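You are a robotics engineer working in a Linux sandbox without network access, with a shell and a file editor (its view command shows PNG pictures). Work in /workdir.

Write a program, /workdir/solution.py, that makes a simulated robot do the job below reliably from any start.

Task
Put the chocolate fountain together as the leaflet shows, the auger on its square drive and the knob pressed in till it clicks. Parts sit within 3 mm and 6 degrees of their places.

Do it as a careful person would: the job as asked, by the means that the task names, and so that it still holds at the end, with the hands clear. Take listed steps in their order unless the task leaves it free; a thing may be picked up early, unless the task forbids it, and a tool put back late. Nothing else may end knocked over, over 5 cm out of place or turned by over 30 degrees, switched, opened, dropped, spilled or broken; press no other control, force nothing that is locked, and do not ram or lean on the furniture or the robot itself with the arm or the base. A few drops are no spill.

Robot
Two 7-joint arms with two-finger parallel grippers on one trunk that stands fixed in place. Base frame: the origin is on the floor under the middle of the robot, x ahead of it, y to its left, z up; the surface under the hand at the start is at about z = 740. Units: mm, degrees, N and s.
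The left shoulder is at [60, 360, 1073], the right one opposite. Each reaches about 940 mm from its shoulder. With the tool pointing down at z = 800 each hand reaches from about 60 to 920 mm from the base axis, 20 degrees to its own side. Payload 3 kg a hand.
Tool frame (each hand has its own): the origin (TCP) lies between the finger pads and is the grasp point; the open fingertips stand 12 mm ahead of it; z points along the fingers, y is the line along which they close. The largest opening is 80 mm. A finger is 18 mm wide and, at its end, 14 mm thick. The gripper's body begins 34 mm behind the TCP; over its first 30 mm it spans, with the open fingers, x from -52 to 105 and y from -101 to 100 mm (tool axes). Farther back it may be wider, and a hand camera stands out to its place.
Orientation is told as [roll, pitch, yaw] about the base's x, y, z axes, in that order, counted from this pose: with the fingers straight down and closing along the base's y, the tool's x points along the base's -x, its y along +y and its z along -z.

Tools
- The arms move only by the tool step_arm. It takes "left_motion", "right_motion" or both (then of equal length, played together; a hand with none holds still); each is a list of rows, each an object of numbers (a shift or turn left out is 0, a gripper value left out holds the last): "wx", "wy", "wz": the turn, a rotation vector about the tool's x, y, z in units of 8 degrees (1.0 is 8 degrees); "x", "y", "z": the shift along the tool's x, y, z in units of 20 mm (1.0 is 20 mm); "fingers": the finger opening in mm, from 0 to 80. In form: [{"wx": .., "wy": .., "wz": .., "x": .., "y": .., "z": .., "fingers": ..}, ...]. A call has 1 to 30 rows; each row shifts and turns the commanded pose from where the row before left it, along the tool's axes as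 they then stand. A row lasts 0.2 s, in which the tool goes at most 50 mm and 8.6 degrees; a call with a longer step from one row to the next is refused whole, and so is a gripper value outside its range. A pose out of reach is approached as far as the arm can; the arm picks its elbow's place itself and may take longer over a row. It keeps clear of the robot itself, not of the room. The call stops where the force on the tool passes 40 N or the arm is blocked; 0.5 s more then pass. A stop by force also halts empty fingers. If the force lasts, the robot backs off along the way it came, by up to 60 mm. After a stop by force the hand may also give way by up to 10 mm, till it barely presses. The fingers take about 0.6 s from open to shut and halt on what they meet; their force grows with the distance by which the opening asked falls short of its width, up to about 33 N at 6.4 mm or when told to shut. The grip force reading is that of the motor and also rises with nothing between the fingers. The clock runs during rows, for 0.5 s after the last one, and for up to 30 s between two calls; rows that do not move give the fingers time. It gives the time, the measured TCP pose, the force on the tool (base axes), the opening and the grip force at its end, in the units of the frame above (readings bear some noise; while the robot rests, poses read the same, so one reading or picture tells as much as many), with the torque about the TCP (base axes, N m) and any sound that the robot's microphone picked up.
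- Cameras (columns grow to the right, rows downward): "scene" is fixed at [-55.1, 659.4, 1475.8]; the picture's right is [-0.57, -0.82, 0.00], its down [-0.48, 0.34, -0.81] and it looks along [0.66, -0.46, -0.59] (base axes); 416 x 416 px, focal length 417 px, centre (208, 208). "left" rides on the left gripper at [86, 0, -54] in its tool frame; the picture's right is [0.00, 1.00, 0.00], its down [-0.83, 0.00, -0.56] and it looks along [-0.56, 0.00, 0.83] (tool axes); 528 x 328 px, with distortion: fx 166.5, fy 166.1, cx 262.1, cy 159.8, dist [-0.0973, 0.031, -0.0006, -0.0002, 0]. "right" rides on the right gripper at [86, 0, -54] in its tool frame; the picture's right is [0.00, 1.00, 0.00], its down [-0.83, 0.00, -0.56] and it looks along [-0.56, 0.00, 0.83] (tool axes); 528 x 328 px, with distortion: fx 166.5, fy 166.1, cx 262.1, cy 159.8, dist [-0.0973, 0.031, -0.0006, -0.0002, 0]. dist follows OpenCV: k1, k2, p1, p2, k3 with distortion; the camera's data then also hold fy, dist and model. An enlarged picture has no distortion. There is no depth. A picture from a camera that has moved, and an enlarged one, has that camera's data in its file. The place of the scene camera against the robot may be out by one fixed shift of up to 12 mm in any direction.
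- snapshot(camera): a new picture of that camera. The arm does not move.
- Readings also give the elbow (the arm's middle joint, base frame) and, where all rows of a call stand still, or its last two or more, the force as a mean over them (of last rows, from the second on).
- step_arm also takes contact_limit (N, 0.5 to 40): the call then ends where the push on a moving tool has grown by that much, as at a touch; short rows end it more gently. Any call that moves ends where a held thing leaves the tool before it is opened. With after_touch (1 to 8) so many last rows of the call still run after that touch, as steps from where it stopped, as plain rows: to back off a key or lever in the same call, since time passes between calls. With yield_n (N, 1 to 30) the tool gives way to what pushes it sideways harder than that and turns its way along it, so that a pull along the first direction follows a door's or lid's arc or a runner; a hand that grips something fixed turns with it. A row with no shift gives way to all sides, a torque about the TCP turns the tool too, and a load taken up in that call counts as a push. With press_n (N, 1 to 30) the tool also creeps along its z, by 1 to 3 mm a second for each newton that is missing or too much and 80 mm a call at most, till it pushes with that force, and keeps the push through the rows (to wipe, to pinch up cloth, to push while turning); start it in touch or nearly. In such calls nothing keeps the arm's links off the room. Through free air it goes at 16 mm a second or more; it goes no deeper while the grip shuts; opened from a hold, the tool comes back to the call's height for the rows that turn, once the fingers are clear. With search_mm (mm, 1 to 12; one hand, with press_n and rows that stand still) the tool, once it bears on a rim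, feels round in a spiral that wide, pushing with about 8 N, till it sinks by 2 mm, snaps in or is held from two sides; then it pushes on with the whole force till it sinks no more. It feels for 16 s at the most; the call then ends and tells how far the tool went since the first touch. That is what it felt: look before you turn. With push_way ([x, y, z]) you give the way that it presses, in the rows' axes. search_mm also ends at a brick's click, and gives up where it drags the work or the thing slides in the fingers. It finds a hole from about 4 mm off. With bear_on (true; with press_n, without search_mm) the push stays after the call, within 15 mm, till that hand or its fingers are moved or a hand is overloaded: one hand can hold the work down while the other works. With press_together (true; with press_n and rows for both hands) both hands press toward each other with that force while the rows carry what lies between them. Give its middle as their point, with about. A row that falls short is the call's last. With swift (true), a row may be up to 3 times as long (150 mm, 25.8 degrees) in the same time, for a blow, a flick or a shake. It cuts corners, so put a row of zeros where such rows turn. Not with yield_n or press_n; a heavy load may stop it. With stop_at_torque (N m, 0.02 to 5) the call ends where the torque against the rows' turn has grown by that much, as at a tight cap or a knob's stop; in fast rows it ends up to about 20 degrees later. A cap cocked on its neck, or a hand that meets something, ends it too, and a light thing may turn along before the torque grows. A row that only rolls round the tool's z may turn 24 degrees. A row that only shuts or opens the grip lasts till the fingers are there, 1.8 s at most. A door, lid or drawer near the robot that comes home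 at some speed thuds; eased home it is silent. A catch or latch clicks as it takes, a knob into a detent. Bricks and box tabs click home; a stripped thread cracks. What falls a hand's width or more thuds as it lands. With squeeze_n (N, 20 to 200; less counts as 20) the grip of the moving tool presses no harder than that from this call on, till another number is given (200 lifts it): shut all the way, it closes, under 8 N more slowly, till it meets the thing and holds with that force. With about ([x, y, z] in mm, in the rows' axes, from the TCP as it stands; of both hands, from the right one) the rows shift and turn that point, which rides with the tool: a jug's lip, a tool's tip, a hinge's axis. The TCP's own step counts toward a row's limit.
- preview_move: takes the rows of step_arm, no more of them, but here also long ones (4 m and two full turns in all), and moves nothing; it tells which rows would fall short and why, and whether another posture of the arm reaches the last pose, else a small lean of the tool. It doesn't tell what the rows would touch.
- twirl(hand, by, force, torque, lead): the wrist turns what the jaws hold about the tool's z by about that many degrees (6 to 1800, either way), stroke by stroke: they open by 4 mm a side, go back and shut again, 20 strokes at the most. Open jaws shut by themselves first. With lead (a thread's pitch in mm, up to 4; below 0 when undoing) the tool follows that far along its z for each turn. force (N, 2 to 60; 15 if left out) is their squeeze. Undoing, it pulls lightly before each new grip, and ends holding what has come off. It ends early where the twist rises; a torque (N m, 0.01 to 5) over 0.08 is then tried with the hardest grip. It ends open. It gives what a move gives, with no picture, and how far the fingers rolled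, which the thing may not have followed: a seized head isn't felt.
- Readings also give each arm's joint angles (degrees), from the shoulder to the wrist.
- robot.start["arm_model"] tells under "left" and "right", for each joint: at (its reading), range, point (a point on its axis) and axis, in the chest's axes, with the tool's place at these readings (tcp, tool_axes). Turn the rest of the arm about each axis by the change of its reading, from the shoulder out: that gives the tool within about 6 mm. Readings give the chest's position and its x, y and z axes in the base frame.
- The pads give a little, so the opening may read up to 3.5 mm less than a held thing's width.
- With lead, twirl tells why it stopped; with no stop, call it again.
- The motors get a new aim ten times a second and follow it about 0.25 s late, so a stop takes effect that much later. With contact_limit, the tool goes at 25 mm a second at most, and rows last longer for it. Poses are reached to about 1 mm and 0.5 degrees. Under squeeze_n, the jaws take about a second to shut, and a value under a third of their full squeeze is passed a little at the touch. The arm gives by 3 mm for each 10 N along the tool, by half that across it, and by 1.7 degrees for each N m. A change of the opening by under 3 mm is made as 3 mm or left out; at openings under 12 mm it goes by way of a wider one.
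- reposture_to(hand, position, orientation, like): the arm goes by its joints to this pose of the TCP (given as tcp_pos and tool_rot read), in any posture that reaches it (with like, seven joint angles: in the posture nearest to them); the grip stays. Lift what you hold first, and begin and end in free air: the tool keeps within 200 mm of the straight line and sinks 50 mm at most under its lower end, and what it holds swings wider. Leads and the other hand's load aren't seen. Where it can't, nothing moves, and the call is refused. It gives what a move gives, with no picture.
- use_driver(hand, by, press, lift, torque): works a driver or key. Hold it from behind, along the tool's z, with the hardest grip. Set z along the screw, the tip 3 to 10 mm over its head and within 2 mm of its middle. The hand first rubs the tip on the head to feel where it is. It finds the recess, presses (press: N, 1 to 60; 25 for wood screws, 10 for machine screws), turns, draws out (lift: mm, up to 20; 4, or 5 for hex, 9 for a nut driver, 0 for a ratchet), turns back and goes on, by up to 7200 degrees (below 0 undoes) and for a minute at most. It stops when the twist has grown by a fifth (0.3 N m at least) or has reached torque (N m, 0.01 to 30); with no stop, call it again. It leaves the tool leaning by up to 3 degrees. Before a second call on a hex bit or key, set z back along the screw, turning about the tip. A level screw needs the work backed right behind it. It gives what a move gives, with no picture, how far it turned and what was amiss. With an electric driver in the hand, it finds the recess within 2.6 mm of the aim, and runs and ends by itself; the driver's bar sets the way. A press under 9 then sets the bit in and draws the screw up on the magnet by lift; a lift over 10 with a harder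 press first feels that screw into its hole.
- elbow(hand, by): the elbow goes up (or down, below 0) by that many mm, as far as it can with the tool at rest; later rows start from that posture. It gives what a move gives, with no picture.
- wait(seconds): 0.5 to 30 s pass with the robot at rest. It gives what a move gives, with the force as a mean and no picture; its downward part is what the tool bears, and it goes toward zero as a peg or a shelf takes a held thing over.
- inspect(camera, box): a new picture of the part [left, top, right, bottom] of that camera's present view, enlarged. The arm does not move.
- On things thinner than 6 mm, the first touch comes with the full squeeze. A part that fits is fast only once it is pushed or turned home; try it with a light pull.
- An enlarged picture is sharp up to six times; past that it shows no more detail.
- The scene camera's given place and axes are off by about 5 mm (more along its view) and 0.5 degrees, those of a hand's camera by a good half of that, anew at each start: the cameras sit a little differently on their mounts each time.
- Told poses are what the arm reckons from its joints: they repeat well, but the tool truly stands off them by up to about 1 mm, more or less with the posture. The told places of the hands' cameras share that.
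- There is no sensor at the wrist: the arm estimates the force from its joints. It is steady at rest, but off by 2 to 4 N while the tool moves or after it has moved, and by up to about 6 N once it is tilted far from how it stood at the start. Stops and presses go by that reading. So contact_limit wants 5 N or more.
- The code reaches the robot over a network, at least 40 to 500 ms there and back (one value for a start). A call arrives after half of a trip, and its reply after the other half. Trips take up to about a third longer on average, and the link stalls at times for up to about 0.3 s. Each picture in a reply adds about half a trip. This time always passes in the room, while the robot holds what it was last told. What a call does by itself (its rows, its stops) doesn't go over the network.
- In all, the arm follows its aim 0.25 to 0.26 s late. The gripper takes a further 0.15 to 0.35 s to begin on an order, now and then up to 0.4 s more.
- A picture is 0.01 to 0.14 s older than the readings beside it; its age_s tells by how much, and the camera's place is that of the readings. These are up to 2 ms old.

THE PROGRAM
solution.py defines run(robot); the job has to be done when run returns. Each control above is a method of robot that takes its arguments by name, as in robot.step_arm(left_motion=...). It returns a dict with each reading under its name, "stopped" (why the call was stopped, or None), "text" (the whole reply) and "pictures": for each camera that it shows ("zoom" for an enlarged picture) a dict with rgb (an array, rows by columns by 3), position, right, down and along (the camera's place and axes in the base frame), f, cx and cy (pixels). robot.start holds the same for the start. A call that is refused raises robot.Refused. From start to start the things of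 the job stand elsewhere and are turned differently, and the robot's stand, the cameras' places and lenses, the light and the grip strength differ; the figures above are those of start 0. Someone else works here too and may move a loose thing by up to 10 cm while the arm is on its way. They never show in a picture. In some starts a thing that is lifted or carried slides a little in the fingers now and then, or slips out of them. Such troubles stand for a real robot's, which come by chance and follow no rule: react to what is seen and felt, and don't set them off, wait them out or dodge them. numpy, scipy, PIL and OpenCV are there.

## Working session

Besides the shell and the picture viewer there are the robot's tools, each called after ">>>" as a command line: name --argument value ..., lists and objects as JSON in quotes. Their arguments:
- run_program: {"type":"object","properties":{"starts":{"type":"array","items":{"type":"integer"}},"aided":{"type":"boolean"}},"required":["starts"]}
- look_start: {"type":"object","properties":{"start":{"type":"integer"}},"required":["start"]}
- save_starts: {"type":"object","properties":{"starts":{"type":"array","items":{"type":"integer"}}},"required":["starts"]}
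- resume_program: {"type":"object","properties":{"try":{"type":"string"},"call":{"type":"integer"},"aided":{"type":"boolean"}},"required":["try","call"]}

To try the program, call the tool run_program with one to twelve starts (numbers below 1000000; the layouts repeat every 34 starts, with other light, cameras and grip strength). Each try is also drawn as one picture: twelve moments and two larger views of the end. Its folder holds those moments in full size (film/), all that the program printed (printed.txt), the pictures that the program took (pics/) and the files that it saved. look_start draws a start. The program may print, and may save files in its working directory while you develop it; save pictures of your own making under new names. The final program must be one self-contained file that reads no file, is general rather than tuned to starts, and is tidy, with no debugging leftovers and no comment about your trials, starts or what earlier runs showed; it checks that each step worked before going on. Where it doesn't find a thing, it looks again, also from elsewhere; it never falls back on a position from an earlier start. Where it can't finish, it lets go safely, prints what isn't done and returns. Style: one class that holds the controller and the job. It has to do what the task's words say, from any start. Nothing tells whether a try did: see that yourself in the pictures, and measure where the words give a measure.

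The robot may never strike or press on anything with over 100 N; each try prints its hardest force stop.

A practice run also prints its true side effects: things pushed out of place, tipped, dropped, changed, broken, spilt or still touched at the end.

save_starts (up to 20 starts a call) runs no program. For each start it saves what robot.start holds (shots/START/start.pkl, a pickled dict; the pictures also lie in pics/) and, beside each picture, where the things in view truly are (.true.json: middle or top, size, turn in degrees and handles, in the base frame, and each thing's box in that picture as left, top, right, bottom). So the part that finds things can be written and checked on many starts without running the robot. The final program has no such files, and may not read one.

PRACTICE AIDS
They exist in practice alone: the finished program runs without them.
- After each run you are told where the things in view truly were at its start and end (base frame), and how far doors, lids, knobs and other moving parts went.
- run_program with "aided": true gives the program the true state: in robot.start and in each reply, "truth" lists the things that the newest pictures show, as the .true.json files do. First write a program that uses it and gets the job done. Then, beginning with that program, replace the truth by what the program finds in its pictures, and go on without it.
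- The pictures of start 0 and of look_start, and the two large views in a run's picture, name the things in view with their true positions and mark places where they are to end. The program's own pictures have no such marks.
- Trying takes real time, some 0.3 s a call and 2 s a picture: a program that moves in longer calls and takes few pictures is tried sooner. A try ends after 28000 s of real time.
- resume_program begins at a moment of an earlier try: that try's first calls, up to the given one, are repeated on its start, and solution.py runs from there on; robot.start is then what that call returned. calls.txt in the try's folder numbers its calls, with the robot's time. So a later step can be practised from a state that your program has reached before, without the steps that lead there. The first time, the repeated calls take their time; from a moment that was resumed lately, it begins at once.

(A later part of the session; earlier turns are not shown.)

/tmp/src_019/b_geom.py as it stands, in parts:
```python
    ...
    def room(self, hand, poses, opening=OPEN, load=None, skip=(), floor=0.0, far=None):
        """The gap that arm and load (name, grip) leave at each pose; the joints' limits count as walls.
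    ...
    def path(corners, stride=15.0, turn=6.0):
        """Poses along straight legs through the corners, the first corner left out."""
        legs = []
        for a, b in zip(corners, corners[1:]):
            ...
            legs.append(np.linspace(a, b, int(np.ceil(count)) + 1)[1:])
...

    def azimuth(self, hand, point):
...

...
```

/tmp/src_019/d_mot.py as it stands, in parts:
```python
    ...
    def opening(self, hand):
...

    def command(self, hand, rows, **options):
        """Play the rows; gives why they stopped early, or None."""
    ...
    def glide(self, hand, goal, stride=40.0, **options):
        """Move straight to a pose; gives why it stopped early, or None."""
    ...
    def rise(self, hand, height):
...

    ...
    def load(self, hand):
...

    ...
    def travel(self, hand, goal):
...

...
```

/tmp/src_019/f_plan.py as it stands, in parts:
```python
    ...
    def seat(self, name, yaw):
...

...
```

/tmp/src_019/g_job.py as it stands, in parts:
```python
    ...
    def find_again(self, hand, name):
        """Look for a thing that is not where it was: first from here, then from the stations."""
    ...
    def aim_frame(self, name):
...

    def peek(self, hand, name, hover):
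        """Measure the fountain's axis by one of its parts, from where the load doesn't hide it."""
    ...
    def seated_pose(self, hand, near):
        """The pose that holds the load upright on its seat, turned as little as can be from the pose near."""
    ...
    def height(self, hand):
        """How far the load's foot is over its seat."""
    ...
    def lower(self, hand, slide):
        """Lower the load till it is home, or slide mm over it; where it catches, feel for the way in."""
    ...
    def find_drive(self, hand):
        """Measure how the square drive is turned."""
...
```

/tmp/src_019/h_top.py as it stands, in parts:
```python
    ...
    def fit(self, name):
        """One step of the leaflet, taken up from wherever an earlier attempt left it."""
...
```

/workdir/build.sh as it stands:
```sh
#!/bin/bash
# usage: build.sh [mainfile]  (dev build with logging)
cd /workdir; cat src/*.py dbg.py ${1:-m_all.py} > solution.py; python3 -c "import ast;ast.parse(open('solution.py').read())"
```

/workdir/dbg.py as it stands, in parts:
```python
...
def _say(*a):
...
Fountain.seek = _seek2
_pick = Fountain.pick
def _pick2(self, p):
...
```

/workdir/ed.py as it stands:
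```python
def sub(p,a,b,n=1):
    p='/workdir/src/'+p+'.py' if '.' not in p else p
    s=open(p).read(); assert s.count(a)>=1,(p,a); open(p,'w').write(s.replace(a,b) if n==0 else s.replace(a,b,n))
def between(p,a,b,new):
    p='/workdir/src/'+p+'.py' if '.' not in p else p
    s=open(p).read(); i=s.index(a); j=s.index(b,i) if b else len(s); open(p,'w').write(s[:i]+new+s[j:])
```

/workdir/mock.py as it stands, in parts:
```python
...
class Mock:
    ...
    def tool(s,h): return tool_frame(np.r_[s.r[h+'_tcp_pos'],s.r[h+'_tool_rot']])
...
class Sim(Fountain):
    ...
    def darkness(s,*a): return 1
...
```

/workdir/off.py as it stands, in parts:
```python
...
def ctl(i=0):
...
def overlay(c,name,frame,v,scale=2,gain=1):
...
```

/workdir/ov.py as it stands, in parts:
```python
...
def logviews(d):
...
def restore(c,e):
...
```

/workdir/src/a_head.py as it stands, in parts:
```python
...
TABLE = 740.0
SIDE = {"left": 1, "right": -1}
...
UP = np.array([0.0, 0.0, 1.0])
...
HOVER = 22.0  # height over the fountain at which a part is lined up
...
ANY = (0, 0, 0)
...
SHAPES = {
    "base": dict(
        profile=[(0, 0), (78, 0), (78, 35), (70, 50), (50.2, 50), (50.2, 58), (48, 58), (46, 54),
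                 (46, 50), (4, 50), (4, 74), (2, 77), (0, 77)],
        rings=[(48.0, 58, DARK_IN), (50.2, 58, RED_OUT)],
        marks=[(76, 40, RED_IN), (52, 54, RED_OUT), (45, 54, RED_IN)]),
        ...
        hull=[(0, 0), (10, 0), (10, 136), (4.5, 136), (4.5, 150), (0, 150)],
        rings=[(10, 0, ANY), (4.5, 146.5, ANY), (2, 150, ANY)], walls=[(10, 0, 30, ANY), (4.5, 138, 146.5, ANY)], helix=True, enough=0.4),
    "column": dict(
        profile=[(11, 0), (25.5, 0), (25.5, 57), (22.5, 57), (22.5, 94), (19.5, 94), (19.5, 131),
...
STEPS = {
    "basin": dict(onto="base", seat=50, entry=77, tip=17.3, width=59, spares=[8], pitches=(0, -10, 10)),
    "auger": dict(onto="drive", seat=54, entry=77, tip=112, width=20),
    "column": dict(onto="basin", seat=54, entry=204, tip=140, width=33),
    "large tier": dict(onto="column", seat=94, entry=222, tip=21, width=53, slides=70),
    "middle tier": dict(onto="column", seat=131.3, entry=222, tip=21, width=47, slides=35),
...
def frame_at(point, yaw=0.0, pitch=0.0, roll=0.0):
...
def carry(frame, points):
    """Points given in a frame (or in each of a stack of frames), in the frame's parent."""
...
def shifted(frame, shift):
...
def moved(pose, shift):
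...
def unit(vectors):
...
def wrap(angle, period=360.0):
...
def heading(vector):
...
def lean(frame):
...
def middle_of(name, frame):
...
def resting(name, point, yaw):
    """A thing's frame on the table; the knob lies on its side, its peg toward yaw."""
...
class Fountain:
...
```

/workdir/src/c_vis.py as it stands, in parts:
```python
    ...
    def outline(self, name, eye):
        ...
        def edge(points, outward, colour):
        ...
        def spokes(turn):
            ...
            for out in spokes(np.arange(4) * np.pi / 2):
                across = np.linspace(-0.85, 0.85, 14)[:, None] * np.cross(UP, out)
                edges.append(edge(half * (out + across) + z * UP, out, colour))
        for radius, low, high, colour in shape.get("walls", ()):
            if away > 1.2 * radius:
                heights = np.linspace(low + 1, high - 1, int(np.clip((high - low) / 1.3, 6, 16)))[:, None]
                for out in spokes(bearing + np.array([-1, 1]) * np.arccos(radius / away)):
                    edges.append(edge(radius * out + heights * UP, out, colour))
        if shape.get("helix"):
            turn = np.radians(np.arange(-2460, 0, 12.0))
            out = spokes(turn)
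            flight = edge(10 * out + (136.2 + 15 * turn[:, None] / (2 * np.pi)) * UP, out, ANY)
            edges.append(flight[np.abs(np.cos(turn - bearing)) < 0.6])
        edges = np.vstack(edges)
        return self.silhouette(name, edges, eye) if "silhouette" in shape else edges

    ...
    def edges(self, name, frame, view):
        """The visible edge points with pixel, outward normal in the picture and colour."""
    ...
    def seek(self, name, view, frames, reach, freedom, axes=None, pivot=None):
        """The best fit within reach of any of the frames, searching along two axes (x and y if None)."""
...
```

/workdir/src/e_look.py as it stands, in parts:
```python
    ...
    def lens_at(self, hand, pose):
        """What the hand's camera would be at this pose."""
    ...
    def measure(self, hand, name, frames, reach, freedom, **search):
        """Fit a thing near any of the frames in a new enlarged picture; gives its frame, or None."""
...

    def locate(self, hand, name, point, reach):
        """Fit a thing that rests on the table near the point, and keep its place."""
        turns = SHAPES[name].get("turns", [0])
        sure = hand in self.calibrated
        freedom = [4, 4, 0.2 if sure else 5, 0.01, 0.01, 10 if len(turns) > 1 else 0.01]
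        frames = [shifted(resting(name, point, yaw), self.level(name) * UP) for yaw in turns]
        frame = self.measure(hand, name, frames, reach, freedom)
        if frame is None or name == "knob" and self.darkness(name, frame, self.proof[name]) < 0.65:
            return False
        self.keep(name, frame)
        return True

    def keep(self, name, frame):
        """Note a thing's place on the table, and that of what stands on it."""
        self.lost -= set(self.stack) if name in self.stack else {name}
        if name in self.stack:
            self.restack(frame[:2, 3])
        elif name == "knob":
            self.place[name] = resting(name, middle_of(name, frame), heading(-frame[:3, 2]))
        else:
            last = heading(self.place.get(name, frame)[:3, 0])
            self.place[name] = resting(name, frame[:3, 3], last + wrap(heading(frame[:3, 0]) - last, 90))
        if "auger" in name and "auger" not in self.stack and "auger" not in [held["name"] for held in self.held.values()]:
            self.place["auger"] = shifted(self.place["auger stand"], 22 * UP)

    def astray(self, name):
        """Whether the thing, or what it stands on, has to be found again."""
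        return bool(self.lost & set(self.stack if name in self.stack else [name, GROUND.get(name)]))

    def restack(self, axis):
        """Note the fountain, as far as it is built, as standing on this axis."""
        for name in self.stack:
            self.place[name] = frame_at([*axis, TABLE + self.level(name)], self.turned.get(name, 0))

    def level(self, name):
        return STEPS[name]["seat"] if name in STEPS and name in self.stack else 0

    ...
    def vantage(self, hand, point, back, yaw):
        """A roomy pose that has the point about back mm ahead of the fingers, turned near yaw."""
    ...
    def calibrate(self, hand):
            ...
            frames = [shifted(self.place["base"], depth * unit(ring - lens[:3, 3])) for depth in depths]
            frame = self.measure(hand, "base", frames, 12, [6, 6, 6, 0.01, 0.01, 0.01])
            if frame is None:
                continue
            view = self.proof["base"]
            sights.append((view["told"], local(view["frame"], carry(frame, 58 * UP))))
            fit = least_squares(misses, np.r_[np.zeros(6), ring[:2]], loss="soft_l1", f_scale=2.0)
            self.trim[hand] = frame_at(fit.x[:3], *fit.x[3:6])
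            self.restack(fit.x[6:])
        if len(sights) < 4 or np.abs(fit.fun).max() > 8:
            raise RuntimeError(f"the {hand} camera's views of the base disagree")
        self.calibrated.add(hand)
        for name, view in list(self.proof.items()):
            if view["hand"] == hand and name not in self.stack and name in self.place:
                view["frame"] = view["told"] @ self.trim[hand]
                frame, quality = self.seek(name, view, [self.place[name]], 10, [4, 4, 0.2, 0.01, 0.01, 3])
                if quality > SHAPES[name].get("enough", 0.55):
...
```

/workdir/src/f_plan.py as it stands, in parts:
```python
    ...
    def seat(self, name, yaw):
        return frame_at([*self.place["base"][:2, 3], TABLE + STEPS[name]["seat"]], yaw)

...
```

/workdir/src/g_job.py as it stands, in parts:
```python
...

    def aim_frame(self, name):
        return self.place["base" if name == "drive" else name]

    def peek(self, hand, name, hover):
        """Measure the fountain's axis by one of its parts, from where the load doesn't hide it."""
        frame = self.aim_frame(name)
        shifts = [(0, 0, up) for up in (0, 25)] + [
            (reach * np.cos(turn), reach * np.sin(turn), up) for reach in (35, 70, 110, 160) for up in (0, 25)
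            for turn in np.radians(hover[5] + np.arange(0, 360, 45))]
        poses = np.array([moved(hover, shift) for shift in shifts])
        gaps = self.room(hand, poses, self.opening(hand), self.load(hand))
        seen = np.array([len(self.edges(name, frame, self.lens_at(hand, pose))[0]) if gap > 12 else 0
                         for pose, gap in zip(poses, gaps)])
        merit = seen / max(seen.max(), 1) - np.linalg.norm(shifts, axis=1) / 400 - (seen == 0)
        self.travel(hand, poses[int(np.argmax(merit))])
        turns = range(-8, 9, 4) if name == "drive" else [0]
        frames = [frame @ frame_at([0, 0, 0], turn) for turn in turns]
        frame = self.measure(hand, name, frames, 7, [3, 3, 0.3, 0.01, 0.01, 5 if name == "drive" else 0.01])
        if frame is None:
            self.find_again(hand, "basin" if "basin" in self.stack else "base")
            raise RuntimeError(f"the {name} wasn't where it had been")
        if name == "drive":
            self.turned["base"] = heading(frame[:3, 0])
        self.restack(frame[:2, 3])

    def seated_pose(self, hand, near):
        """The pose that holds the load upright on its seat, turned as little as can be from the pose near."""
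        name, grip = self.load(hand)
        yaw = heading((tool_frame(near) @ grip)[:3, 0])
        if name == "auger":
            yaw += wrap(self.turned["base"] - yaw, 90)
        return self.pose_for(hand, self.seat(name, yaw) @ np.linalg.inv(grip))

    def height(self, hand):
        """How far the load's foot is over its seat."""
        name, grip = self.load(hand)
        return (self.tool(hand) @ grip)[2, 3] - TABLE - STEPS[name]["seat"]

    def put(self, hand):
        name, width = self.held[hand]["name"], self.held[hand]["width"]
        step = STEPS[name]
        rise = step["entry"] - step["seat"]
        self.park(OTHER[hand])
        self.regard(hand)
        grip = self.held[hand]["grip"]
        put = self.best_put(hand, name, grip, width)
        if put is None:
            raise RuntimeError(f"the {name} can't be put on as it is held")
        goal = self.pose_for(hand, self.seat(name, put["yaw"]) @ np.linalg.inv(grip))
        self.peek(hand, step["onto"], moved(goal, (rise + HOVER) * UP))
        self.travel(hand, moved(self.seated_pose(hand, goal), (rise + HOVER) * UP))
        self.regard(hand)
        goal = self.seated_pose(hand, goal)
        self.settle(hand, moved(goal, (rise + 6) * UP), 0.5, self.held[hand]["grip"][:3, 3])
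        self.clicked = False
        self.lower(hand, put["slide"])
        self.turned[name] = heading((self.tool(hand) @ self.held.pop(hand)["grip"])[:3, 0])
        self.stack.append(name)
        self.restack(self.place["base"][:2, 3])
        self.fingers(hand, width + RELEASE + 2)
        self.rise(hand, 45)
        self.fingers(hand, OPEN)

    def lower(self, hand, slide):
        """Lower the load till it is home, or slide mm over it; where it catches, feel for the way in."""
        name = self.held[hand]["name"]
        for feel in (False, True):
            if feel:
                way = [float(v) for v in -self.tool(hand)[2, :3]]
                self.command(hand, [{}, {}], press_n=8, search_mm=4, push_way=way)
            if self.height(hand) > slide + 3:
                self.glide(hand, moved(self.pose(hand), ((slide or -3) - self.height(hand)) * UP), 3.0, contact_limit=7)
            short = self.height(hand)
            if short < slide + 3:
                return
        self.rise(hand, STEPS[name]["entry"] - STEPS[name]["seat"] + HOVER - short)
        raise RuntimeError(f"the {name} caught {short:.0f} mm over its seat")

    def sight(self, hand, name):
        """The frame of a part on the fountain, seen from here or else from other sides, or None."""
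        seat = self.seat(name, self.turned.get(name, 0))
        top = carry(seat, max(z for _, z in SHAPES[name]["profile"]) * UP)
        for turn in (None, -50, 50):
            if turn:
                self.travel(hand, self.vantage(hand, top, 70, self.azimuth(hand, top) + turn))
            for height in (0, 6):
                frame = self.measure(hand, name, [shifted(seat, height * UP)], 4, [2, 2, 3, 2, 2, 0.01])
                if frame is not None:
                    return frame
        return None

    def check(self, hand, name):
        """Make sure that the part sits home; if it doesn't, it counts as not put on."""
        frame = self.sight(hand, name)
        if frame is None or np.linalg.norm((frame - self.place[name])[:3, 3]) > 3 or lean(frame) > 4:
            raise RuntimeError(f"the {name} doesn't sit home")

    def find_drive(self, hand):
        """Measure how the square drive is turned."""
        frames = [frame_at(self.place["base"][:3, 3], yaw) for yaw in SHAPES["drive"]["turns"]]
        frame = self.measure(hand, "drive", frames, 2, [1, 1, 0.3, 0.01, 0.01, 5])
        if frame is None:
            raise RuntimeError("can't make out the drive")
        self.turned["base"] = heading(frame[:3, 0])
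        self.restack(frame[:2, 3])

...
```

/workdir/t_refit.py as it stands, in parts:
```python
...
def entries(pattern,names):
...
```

```bash
cd /workdir && cat > /tmp/a.py <<'E'
import sys; sys.path.insert(0,'/workdir')
from t_refit import *
c=ctl(0); ims=[]
for d,e in list(entries('runs/016*',['auger']))+list(entries('runs/019*',['auger'])):
    v=restore(c,e); t=e['truth']; F=e['F']
    T=frame_at(t['centre'],t['yaw'])@frame_at([0,0,-75])
    print(d[5:],e['n'],round(e['q'],2),'mid',middle_of('auger',F)-t['centre'],'foot',F[:3,3]-T[:3,3],'lean',round(lean(F),1),t['tilt'],'yaw',round(wrap(heading(F[:3,0])-t['yaw'])),'ray',unit(F[:3,3]-v['frame'][:3,3]))
    if (d[-1],e['n']) in (('1',84),('1',96),('3',98),('6',122)):
        ims.append(cv2.resize(overlay(c,'auger',F,v,2,max(1,90/v['rgb'].mean()))[::-1,::-1].copy(),(1056,656))[:,300:756])
cv2.imwrite('/tmp/m.png',np.hstack(ims))
E
python3 /tmp/a.py
```

```text
016_start0 103 0.68 mid [ 0.52  1.48 -0.01] foot [ 0.52  1.48 -0.01] lean 0.0 0 yaw 0 ray [ 0.42 -0.1  -0.9 ]
016_start0 106 0.72 mid [-0.96  1.08  1.52] foot [-0.14  0.88  1.52] lean 0.6 0 yaw 0 ray [ 0.42 -0.1  -0.9 ]
016_start0 111 0.78 mid [0.04 1.19 1.12] foot [0.04 1.19 1.12] lean 0.0 0 yaw 0 ray [ 0.39 -0.16 -0.91]
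016_start0 121 0.73 mid [-0.21  1.24  1.73] foot [0.08 1.04 1.73] lean 0.3 0 yaw 1 ray [ 0.32 -0.13 -0.94]
016_start1 81 0.7 mid [-1.46  1.2  -0.02] foot [-1.46  1.2  -0.02] lean 0.0 0 yaw 0 ray [ 0.45 -0.25 -0.85]
016_start1 84 0.71 mid [-3.23  1.25  0.81] foot [-1.05  0.11  0.85] lean 1.9 0 yaw 1 ray [ 0.46 -0.25 -0.85]
016_start1 89 0.68 mid [-0.47 -0.17  0.21] foot [-2.52  1.65  0.26] lean 2.1 2 yaw 0 ray [ 0.36 -0.34 -0.87]
016_start1 96 0.75 mid [-0.98  0.9   1.17] foot [-0.69  0.35  1.17] lean 0.5 0 yaw 0 ray [ 0.32 -0.3  -0.9 ]
016_start2 102 0.65 mid [-0.08 -0.41  0.02] foot [-0.08 -0.41  0.02] lean 0.0 0 yaw 0 ray [ 0.42 -0.1  -0.9 ]
016_start2 105 0.71 mid [-0.57  0.01  0.45] foot [-0.58 -0.28  0.45] lean 0.2 0 yaw 0 ray [ 0.41 -0.1  -0.91]
016_start2 110 0.67 mid [-1.75  0.28  1.2 ] foot [-0.98  0.13  1.2 ] lean 0.6 0 yaw 1 ray [ 0.42 -0.06 -0.9 ]
016_start2 119 0.74 mid [-0.39  0.18  1.45] foot [-0.15  0.09  1.45] lean 0.2 0 yaw 1 ray [ 0.34 -0.04 -0.94]
016_start3 82 0.72 mid [-0.76  0.62  0.03] foot [-0.76  0.62  0.03] lean 0.0 0 yaw 0 ray [ 0.5  -0.13 -0.86]
016_start3 85 0.61 mid [-1.99  0.87  1.17] foot [-1.36  0.71  1.17] lean 0.5 0 yaw 0 ray [ 0.5  -0.13 -0.86]
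016_start3 90 0.7 mid [-1.07  0.62  0.86] foot [-1.63  0.03  0.86] lean 0.6 1 yaw -1 ray [ 0.45 -0.22 -0.86]
016_start3 98 0.75 mid [-1.75  1.39  2.35] foot [-1.2   1.07  2.35] lean 0.5 0 yaw -1 ray [ 0.37 -0.18 -0.91]
016_start4 85 0.74 mid [-0.79  0.33  0.05] foot [-0.79  0.33  0.05] lean 0.0 0 yaw 0 ray [ 0.43 -0.12 -0.9 ]
016_start4 88 0.7 mid [-4.42  1.54  4.02] foot [-2.23  1.18  4.05] lean 1.7 0 yaw 0 ray [ 0.43 -0.12 -0.9 ]
016_start4 93 0.71 mid [-0.52  1.01 -0.26] foot [-1.93  2.2  -0.23] lean 1.4 2 yaw 0 ray [ 0.31 -0.28 -0.91]
016_start4 99 0.73 mid [-1.08  0.5   2.02] foot [-0.92  0.24  2.02] lean 0.2 0 yaw 0 ray [ 0.27 -0.25 -0.93]
016_start6 114 0.57 mid [-2.68  0.68  0.01] foot [-2.68  0.68  0.01] lean 0.0 0 yaw 0 ray [ 0.57 -0.32 -0.76]
016_start6 117 0.68 mid [-1.34  0.67 -0.18] foot [-0.84  0.69 -0.18] lean 0.4 1 yaw 0 ray [ 0.57 -0.32 -0.75]
016_start6 122 0.71 mid [-1.29  0.29  0.21] foot [-2.33  0.44  0.21] lean 0.8 1 yaw 5 ray [ 0.62 -0.19 -0.76]
016_start6 128 0.73 mid [-1.94  0.44  0.57] foot [-1.32 -0.12  0.57] lean 0.6 0 yaw 5 ray [ 0.53 -0.16 -0.83]
019_start16 85 0.71 mid [-0.62  0.19  0.02] foot [-0.62  0.19  0.02] lean 0.0 0 yaw 0 ray [ 0.44 -0.02 -0.9 ]
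019_start16 88 0.77 mid [-2.99  0.77  2.72] foot [-1.02  0.54  2.75] lean 1.5 0 yaw 0 ray [ 0.44 -0.02 -0.9 ]
019_start16 93 0.82 mid [-0.83 -0.31  1.47] foot [-2.17 -0.24  1.48] lean 1.0 1 yaw 0 ray [ 0.41  0.07 -0.91]
019_start16 100 0.76 mid [-0.56 -0.2   2.09] foot [-0.1   0.11  2.09] lean 0.4 0 yaw 0 ray [ 0.35  0.05 -0.93]
```

View /tmp/m.png

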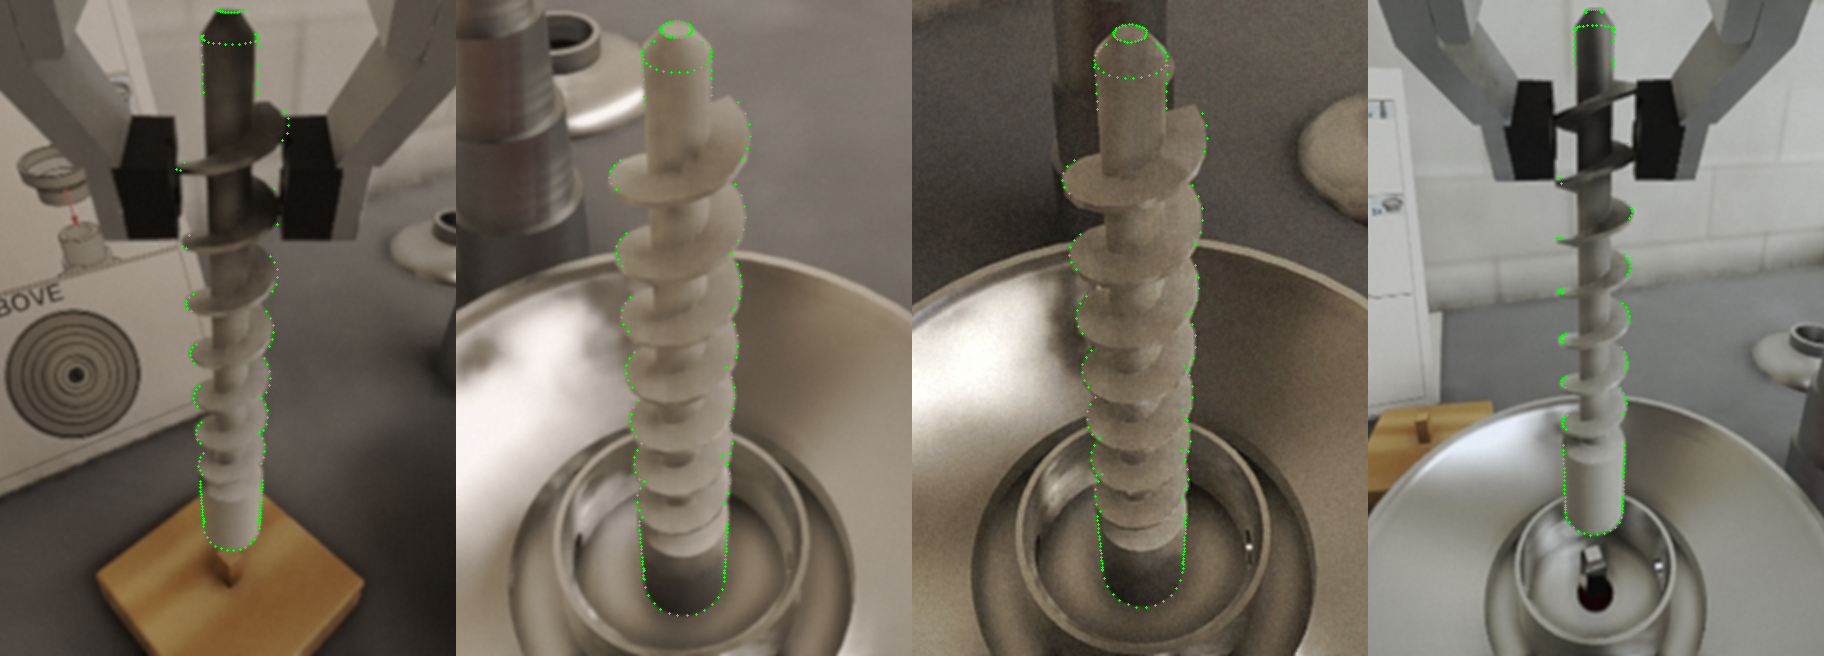

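```bash
cd /workdir && python3 - <<'E'
from ed import *
sub('a_head','walls=[(10, 0, 30, ANY), (4.5, 138, 146.5, ANY)], helix=True, enough=0.4),','\n        walls=[(10, 0, 30, ANY), (4.5, 138, 146.5, ANY)], flight=(10, 136.2, 15), enough=0.4),')
sub('a_head','(2, 150, ANY)], \n','(2, 150, ANY)],\n')
between('c_vis','        if shape.get("helix"):','        edges = np.vstack(edges)','''        if "flight" in shape:
            radius, top, lead = shape["flight"]
            turn = np.radians(np.arange(-2460, 0, 12.0))
            flight = edge(radius * spokes(turn) + (top + lead * turn[:, None] / (2 * np.pi)) * UP, spokes(turn), ANY)
            edges.append(flight[np.abs(np.cos(turn - bearing)) < 0.6])
''')
E
cat > /tmp/a.py <<'E'
import sys; sys.path.insert(0,'/workdir')
from t_refit import *
c=ctl(0)
E=[(d,e) for d,e in list(entries('runs/016*',['auger']))+list(entries('runs/019*',['auger'])) if e['freedom'][2]>1]
V=[restore(c,e) for d,e in E]
base=dict(SHAPES['auger'])
def test(r=10,top=136.2,lead=15,s=4.5,c0=146.5,c1=150,r1=2,rb=10):
    SHAPES['auger']=dict(base,rings=[(rb,0,ANY),(s,c0,ANY),(r1,c1,ANY)],walls=[(rb,0,30,ANY),(s,138,c0,ANY)],flight=(r,top,lead)); R=[]
    for (d,e),v in zip(E,V):
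        c.place=dict(e['place']); c.held=e['held']
        F,q=c.seek('auger',v,e['frames'],e['reach'],e['freedom'],**e['k']); R.append([q,*(middle_of('auger',F)-e['truth']['centre']),abs(lean(F)-e['truth']['tilt'])])
    R=np.array(R); return R.mean(0),R.std(0)
for k in [{},dict(r=10.2),dict(r=9.8),dict(top=136.8),dict(top=135.6),dict(s=4.2),dict(s=4.8),dict(c0=146),dict(c0=147),dict(r1=1.6),dict(r1=2.4),dict(c1=150.5),dict(rb=10.3),dict(rb=9.7)]:
    print(k,*test(**k),flush=True)
E
OMP_NUM_THREADS=1 python3 /tmp/a.py
```

```text
{} [ 0.75 -1.51  0.78  1.49  0.61] [0.04 0.96 0.65 0.93 0.45]
{'r': 10.2} [ 0.73 -1.06  0.67  0.9   0.44] [0.05 0.98 0.51 0.85 0.37]
{'r': 9.8} [ 0.72 -2.3   1.07  2.37  1.03] [0.04 0.99 0.8  1.37 0.61]
{'top': 136.8} [ 0.71 -2.13  1.02  1.73  0.92] [0.04 1.03 0.73 1.08 0.58]
{'top': 135.6} [ 0.75 -1.28  0.68  1.59  0.55] [0.04 0.96 0.56 0.99 0.41]
{'s': 4.2} [ 0.76 -2.12  1.03  1.93  0.96] [0.05 0.93 0.77 0.81 0.56]
{'s': 4.8} [ 0.7  -1.54  0.86  1.49  0.59] [0.04 1.   0.72 0.87 0.46]
{'c0': 146} [ 0.74 -1.48  0.79  1.38  0.53] [0.04 0.81 0.62 0.83 0.31]
{'c0': 147} [ 0.75 -1.46  0.79  1.32  0.58] [0.04 0.78 0.58 0.85 0.44]
{'r1': 1.6} [ 0.72 -1.46  0.81  1.44  0.5 ] [0.05 0.84 0.57 1.08 0.36]
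{'r1': 2.4} [ 0.72 -1.4   0.69  1.25  0.64] [0.04 1.15 0.57 0.84 0.53]
{'c1': 150.5} [ 0.76 -1.27  0.72  1.13  0.62] [0.04 0.97 0.57 0.82 0.37]
{'rb': 10.3} [ 0.73 -1.46  0.81  1.5   0.77] [0.04 0.98 0.63 0.92 0.53]
{'rb': 9.7} [ 0.73 -1.42  0.79  1.29  0.46] [0.04 0.81 0.6  0.97 0.28]
```

```bash
cd /workdir && sed -i '/^for k in/,$d' /tmp/a.py && cat >> /tmp/a.py <<'E'
for k in [dict(r=10.2,top=135.8),dict(r=10.2,top=135.8,c1=150.5),dict(r=10.15,top=135.8,c1=150.5,c0=147),dict(r=10.3,top=135.8,c1=150.5,c0=147),dict(r=10.2,top=135.8,c1=150.5,c0=147,s=4.35),dict(r=10.2,top=135.4,c1=150.5,c0=147),dict(r=10.2,top=135.8,c1=151,c0=147)]:
    print(k,*test(**k),flush=True)
E
OMP_NUM_THREADS=1 python3 /tmp/a.py
```

```text
{'r': 10.2, 'top': 135.8} [ 0.76 -0.81  0.56  0.93  0.37] [0.04 0.76 0.47 0.66 0.25]
{'r': 10.2, 'top': 135.8, 'c1': 150.5} [ 0.76 -0.49  0.43  0.45  0.38] [0.04 0.95 0.5  0.66 0.25]
{'r': 10.15, 'top': 135.8, 'c1': 150.5, 'c0': 147} [ 0.76 -0.83  0.56  0.82  0.44] [0.04 0.76 0.39 0.58 0.23]
{'r': 10.3, 'top': 135.8, 'c1': 150.5, 'c0': 147} [ 0.76 -0.42  0.42  0.36  0.31] [0.05 0.63 0.38 0.49 0.23]
{'r': 10.2, 'top': 135.8, 'c1': 150.5, 'c0': 147, 's': 4.35} [ 0.77 -0.87  0.61  0.82  0.49] [0.05 0.76 0.48 0.63 0.3 ]
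{'r': 10.2, 'top': 135.4, 'c1': 150.5, 'c0': 147} [ 0.76 -0.38  0.41  0.61  0.34] [0.04 0.72 0.4  0.49 0.27]
{'r': 10.2, 'top': 135.8, 'c1': 151, 'c0': 147} [ 0.76 -0.47  0.42  0.29  0.43] [0.04 0.93 0.43 0.6  0.25]
```

```bash
cd /workdir && python3 - <<'E'
from ed import *
between('a_head','        rings=[(10, 0, ANY), (4.5, 146.5','    "column": dict(','''        rings=[(10, 0, ANY), (4.5, 147, ANY), (2, 150.5, ANY)],
        walls=[(10, 0, 30, ANY), (4.5, 138, 147, ANY)], flight=(10.25, 135.6, 15), enough=0.4),
''')
between('e_look','    def locate(','    def astray(','''    def locate(self, hand, name, point, reach):
        """Fit a thing that rests near the point, and keep its place."""
        turns = SHAPES[name].get("turns", [0])
        depth = 5 if hand not in self.calibrated else 0.2 if name == "knob" else 1.2
        freedom = [4, 4, depth, 0.01, 0.01, 10 if len(turns) > 1 else 0.01]
        frames = [shifted(resting(name, point, yaw), self.level(name) * UP) for yaw in turns]
        frame = self.measure(hand, name, frames, reach, freedom)
        if frame is None:
            return False
        if name == "knob" and self.darkness(name, frame, self.proof[name]) < (0.65 if self.astray(name) else 0.35):
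            return False
        self.keep(name, frame)
        return True

    def keep(self, name, frame):
        """Note where a thing rests, and what stands on it or under it."""
        self.lost -= set(self.stack) if name in self.stack else {name}
        if name in self.stack:
            self.restack(frame[:3, 3] - self.level(name) * UP)
        elif name == "knob":
            self.place[name] = resting(name, middle_of(name, frame), heading(-frame[:3, 2]))
        else:
            last = heading(self.place.get(name, frame)[:3, 0])
            self.place[name] = resting(name, frame[:3, 3], last + wrap(heading(frame[:3, 0]) - last, 90))
        if "auger" in name and "auger" not in self.stack + [held["name"] for held in self.held.values()]:
            self.place["auger"] = shifted(self.place["auger stand"], 22 * UP)

''')
between('e_look','    def restack(','    def level(','''    def restack(self, foot):
        """Note the fountain, as far as it is built, as standing on this point."""
        for name in self.stack:
            self.place[name] = frame_at(foot + self.level(name) * UP, self.turned.get(name, 0))

''')
sub('e_look','self.restack(fit.x[6:])','self.restack(np.r_[fit.x[6:], TABLE])')
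sub('f_plan','return frame_at([*self.place["base"][:2, 3], TABLE + STEPS[name]["seat"]], yaw)','return frame_at(self.place["base"][:3, 3] + STEPS[name]["seat"] * UP, yaw)')
between('g_job','    def aim_frame(','    def seated_pose(','''    def peek(self, hand, name, hover):
        """Measure where the fountain stands by one of its parts, from where the load doesn't hide it."""
        frame = self.place["base" if name == "drive" else name]
        shifts = [(0, 0, up) for up in (0, 25)] + [
            (reach * np.cos(turn), reach * np.sin(turn), up) for reach in (35, 70, 110, 160) for up in (0, 25)
            for turn in np.radians(hover[5] + np.arange(0, 360, 45))]
        poses = np.array([moved(hover, shift) for shift in shifts])
        gaps = self.room(hand, poses, self.opening(hand), self.load(hand))
        seen = np.array([len(self.edges(name, frame, self.lens_at(hand, pose))[0]) if gap > 12 else 0
                         for pose, gap in zip(poses, gaps)])
        merit = seen / max(seen.max(), 1) - np.linalg.norm(shifts, axis=1) / 400 - (seen == 0)
        self.travel(hand, poses[int(np.argmax(merit))])
        if not self.locate(hand, "basin" if name == "drive" else name, frame[:3, 3], 7):
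            self.find_again(hand, "basin" if "basin" in self.stack else "base")
            raise RuntimeError("the fountain wasn't where it had been")
        if name == "drive":
            self.find_drive(hand)

''')
sub('g_job','return (self.tool(hand) @ grip)[2, 3] - TABLE - STEPS[name]["seat"]','return (self.tool(hand) @ grip - self.seat(name, 0))[2, 3]')
sub('g_job','self.restack(self.place["base"][:2, 3])','self.restack(self.place["base"][:3, 3])')
between('g_job','    def lower(','    def find_drive(','''    def lower(self, hand, slide):
        """Lower the load till it bears on its seat, or is slide mm over it; if it catches, feel for the way in."""
        name = self.held[hand]["name"]
        for feel in (False, True):
            if feel:
                way = [float(v) for v in -self.tool(hand)[2, :3]]
                self.command(hand, [{}, {}], press_n=8, search_mm=4, push_way=way)
            short = self.height(hand)
            if short > slide + 3:
                touched = self.glide(hand, moved(self.pose(hand), ((slide or -7) - short) * UP), 3.0, contact_limit=7)
                short = self.height(hand)
                if not (touched or slide):
                    break
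            if short < slide + 3:
                return
        self.rise(hand, STEPS[name]["entry"] - STEPS[name]["seat"] + HOVER - short)
        raise RuntimeError(f"the {name} stopped {short:.0f} mm from its seat")

    def check(self, hand, name):
        """Make sure, from several sides if need be, that the part sits home; else it counts as lost."""
        top = carry(self.place[name], max(z for _, z in SHAPES[name]["profile"]) * UP)
        for turn in (None, -50, 50, -110):
            if turn:
                self.travel(hand, self.vantage(hand, top, 70, self.azimuth(hand, top) + turn * SIDE[hand]))
                self.locate(hand, "basin", top, 7)
            frame = self.measure(hand, name, [self.place[name]], 4, [2, 2, 2, 2, 2, 0.01])
            if frame is not None and np.linalg.norm((frame - self.place[name])[:3, 3]) < 3.5 and lean(frame) < 4:
                return
        self.stack.remove(name)
        self.lost.add(name)
        raise RuntimeError(f"the {name} isn't seen to sit home")

''')
sub('g_job','''        self.turned["base"] = heading(frame[:3, 0])
        self.restack(frame[:2, 3])
''','''        self.turned["base"] = heading(frame[:3, 0])
        self.keep("base", frame)
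''')
sub('t_plan.py',"[:2,3])","[:3,3])",0)
sub('dbg.py','_pick = Fountain.pick','''_lower = Fountain.lower
def _lower2(self, hand, slide):
    _lower(self, hand, slide); _say('LOW', self.held[hand]['name'], 'slide %.0f height %.1f' % (slide, self.height(hand)))
Fountain.lower = _lower2
_pick = Fountain.pick''')
E
cat > /tmp/a.py <<'E'
import sys; sys.path.insert(0,'/workdir')
from t_refit import *
c=ctl(0)
for d in sorted(glob.glob('runs/016*')+glob.glob('runs/019*')):
    L=logviews(d); out=[]
    for e in L['log']:
        if e['name']=='drive':
            v=restore(c,e); F,q=c.seek('drive',v,[frame_at(e['F'][:3,3],y) for y in SHAPES['drive']['turns']],2,[1,1,.3,.01,.01,5])
            out.append(f"q{q:.2f} {wrap(heading(F[:3,0])-L['truth']['base']['yaw'],90):.1f} (was {wrap(heading(e['F'][:3,0])-L['truth']['base']['yaw'],90):.1f})")
    print(d,out)
E
python3 /tmp/a.py; OMP_NUM_THREADS=1 python3 mock.py "[(0,None),(6,3),(12,5),(16,7)]"
```

```text
runs/016_start0 ['q0.88 2.2 (was 1.0)', 'q0.94 -0.0 (was 0.4)']
runs/016_start1 ['q0.84 1.5 (was 1.6)', 'q0.97 0.6 (was 0.6)']
runs/016_start2 ['q0.79 0.1 (was 0.1)', 'q0.83 2.6 (was 2.6)']
runs/016_start3 ['q0.82 2.0 (was 2.0)', 'q0.96 -0.0 (was -0.2)']
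runs/016_start4 ['q0.86 0.6 (was 0.7)', 'q0.95 1.0 (was 1.3)']
runs/016_start6 ['q0.79 -0.3 (was -0.3)', 'q0.86 1.5 (was 1.9)']
runs/019_start16 ['q0.89 0.9 (was 1.0)', 'q0.82 2.2 (was 0.1)']
runs/019_start6 ['q0.80 -0.6 (was 3.6)']
0/None OK  calls 160 rows 1121 gap (13.7, 28) 30s  
6/3 OK  calls 170 rows 1191 gap (13.7, 84) 39s ['slip basin', 'moved knob'] the basin slipped out of the fingers
12/5 OK  calls 174 rows 1172 gap (17.8, 52) 24s ['moved crown', 'slip crown'] the crown slipped out of the fingers
16/7 OK  calls 177 rows 1235 gap (17.7, 131) 30s ['moved base', 'slip small tier'] the fountain wasn't where it had been; the small tier slipped out of the fingers
```

```bash
cd /workdir && ./build.sh
```

```text
(no output)
```

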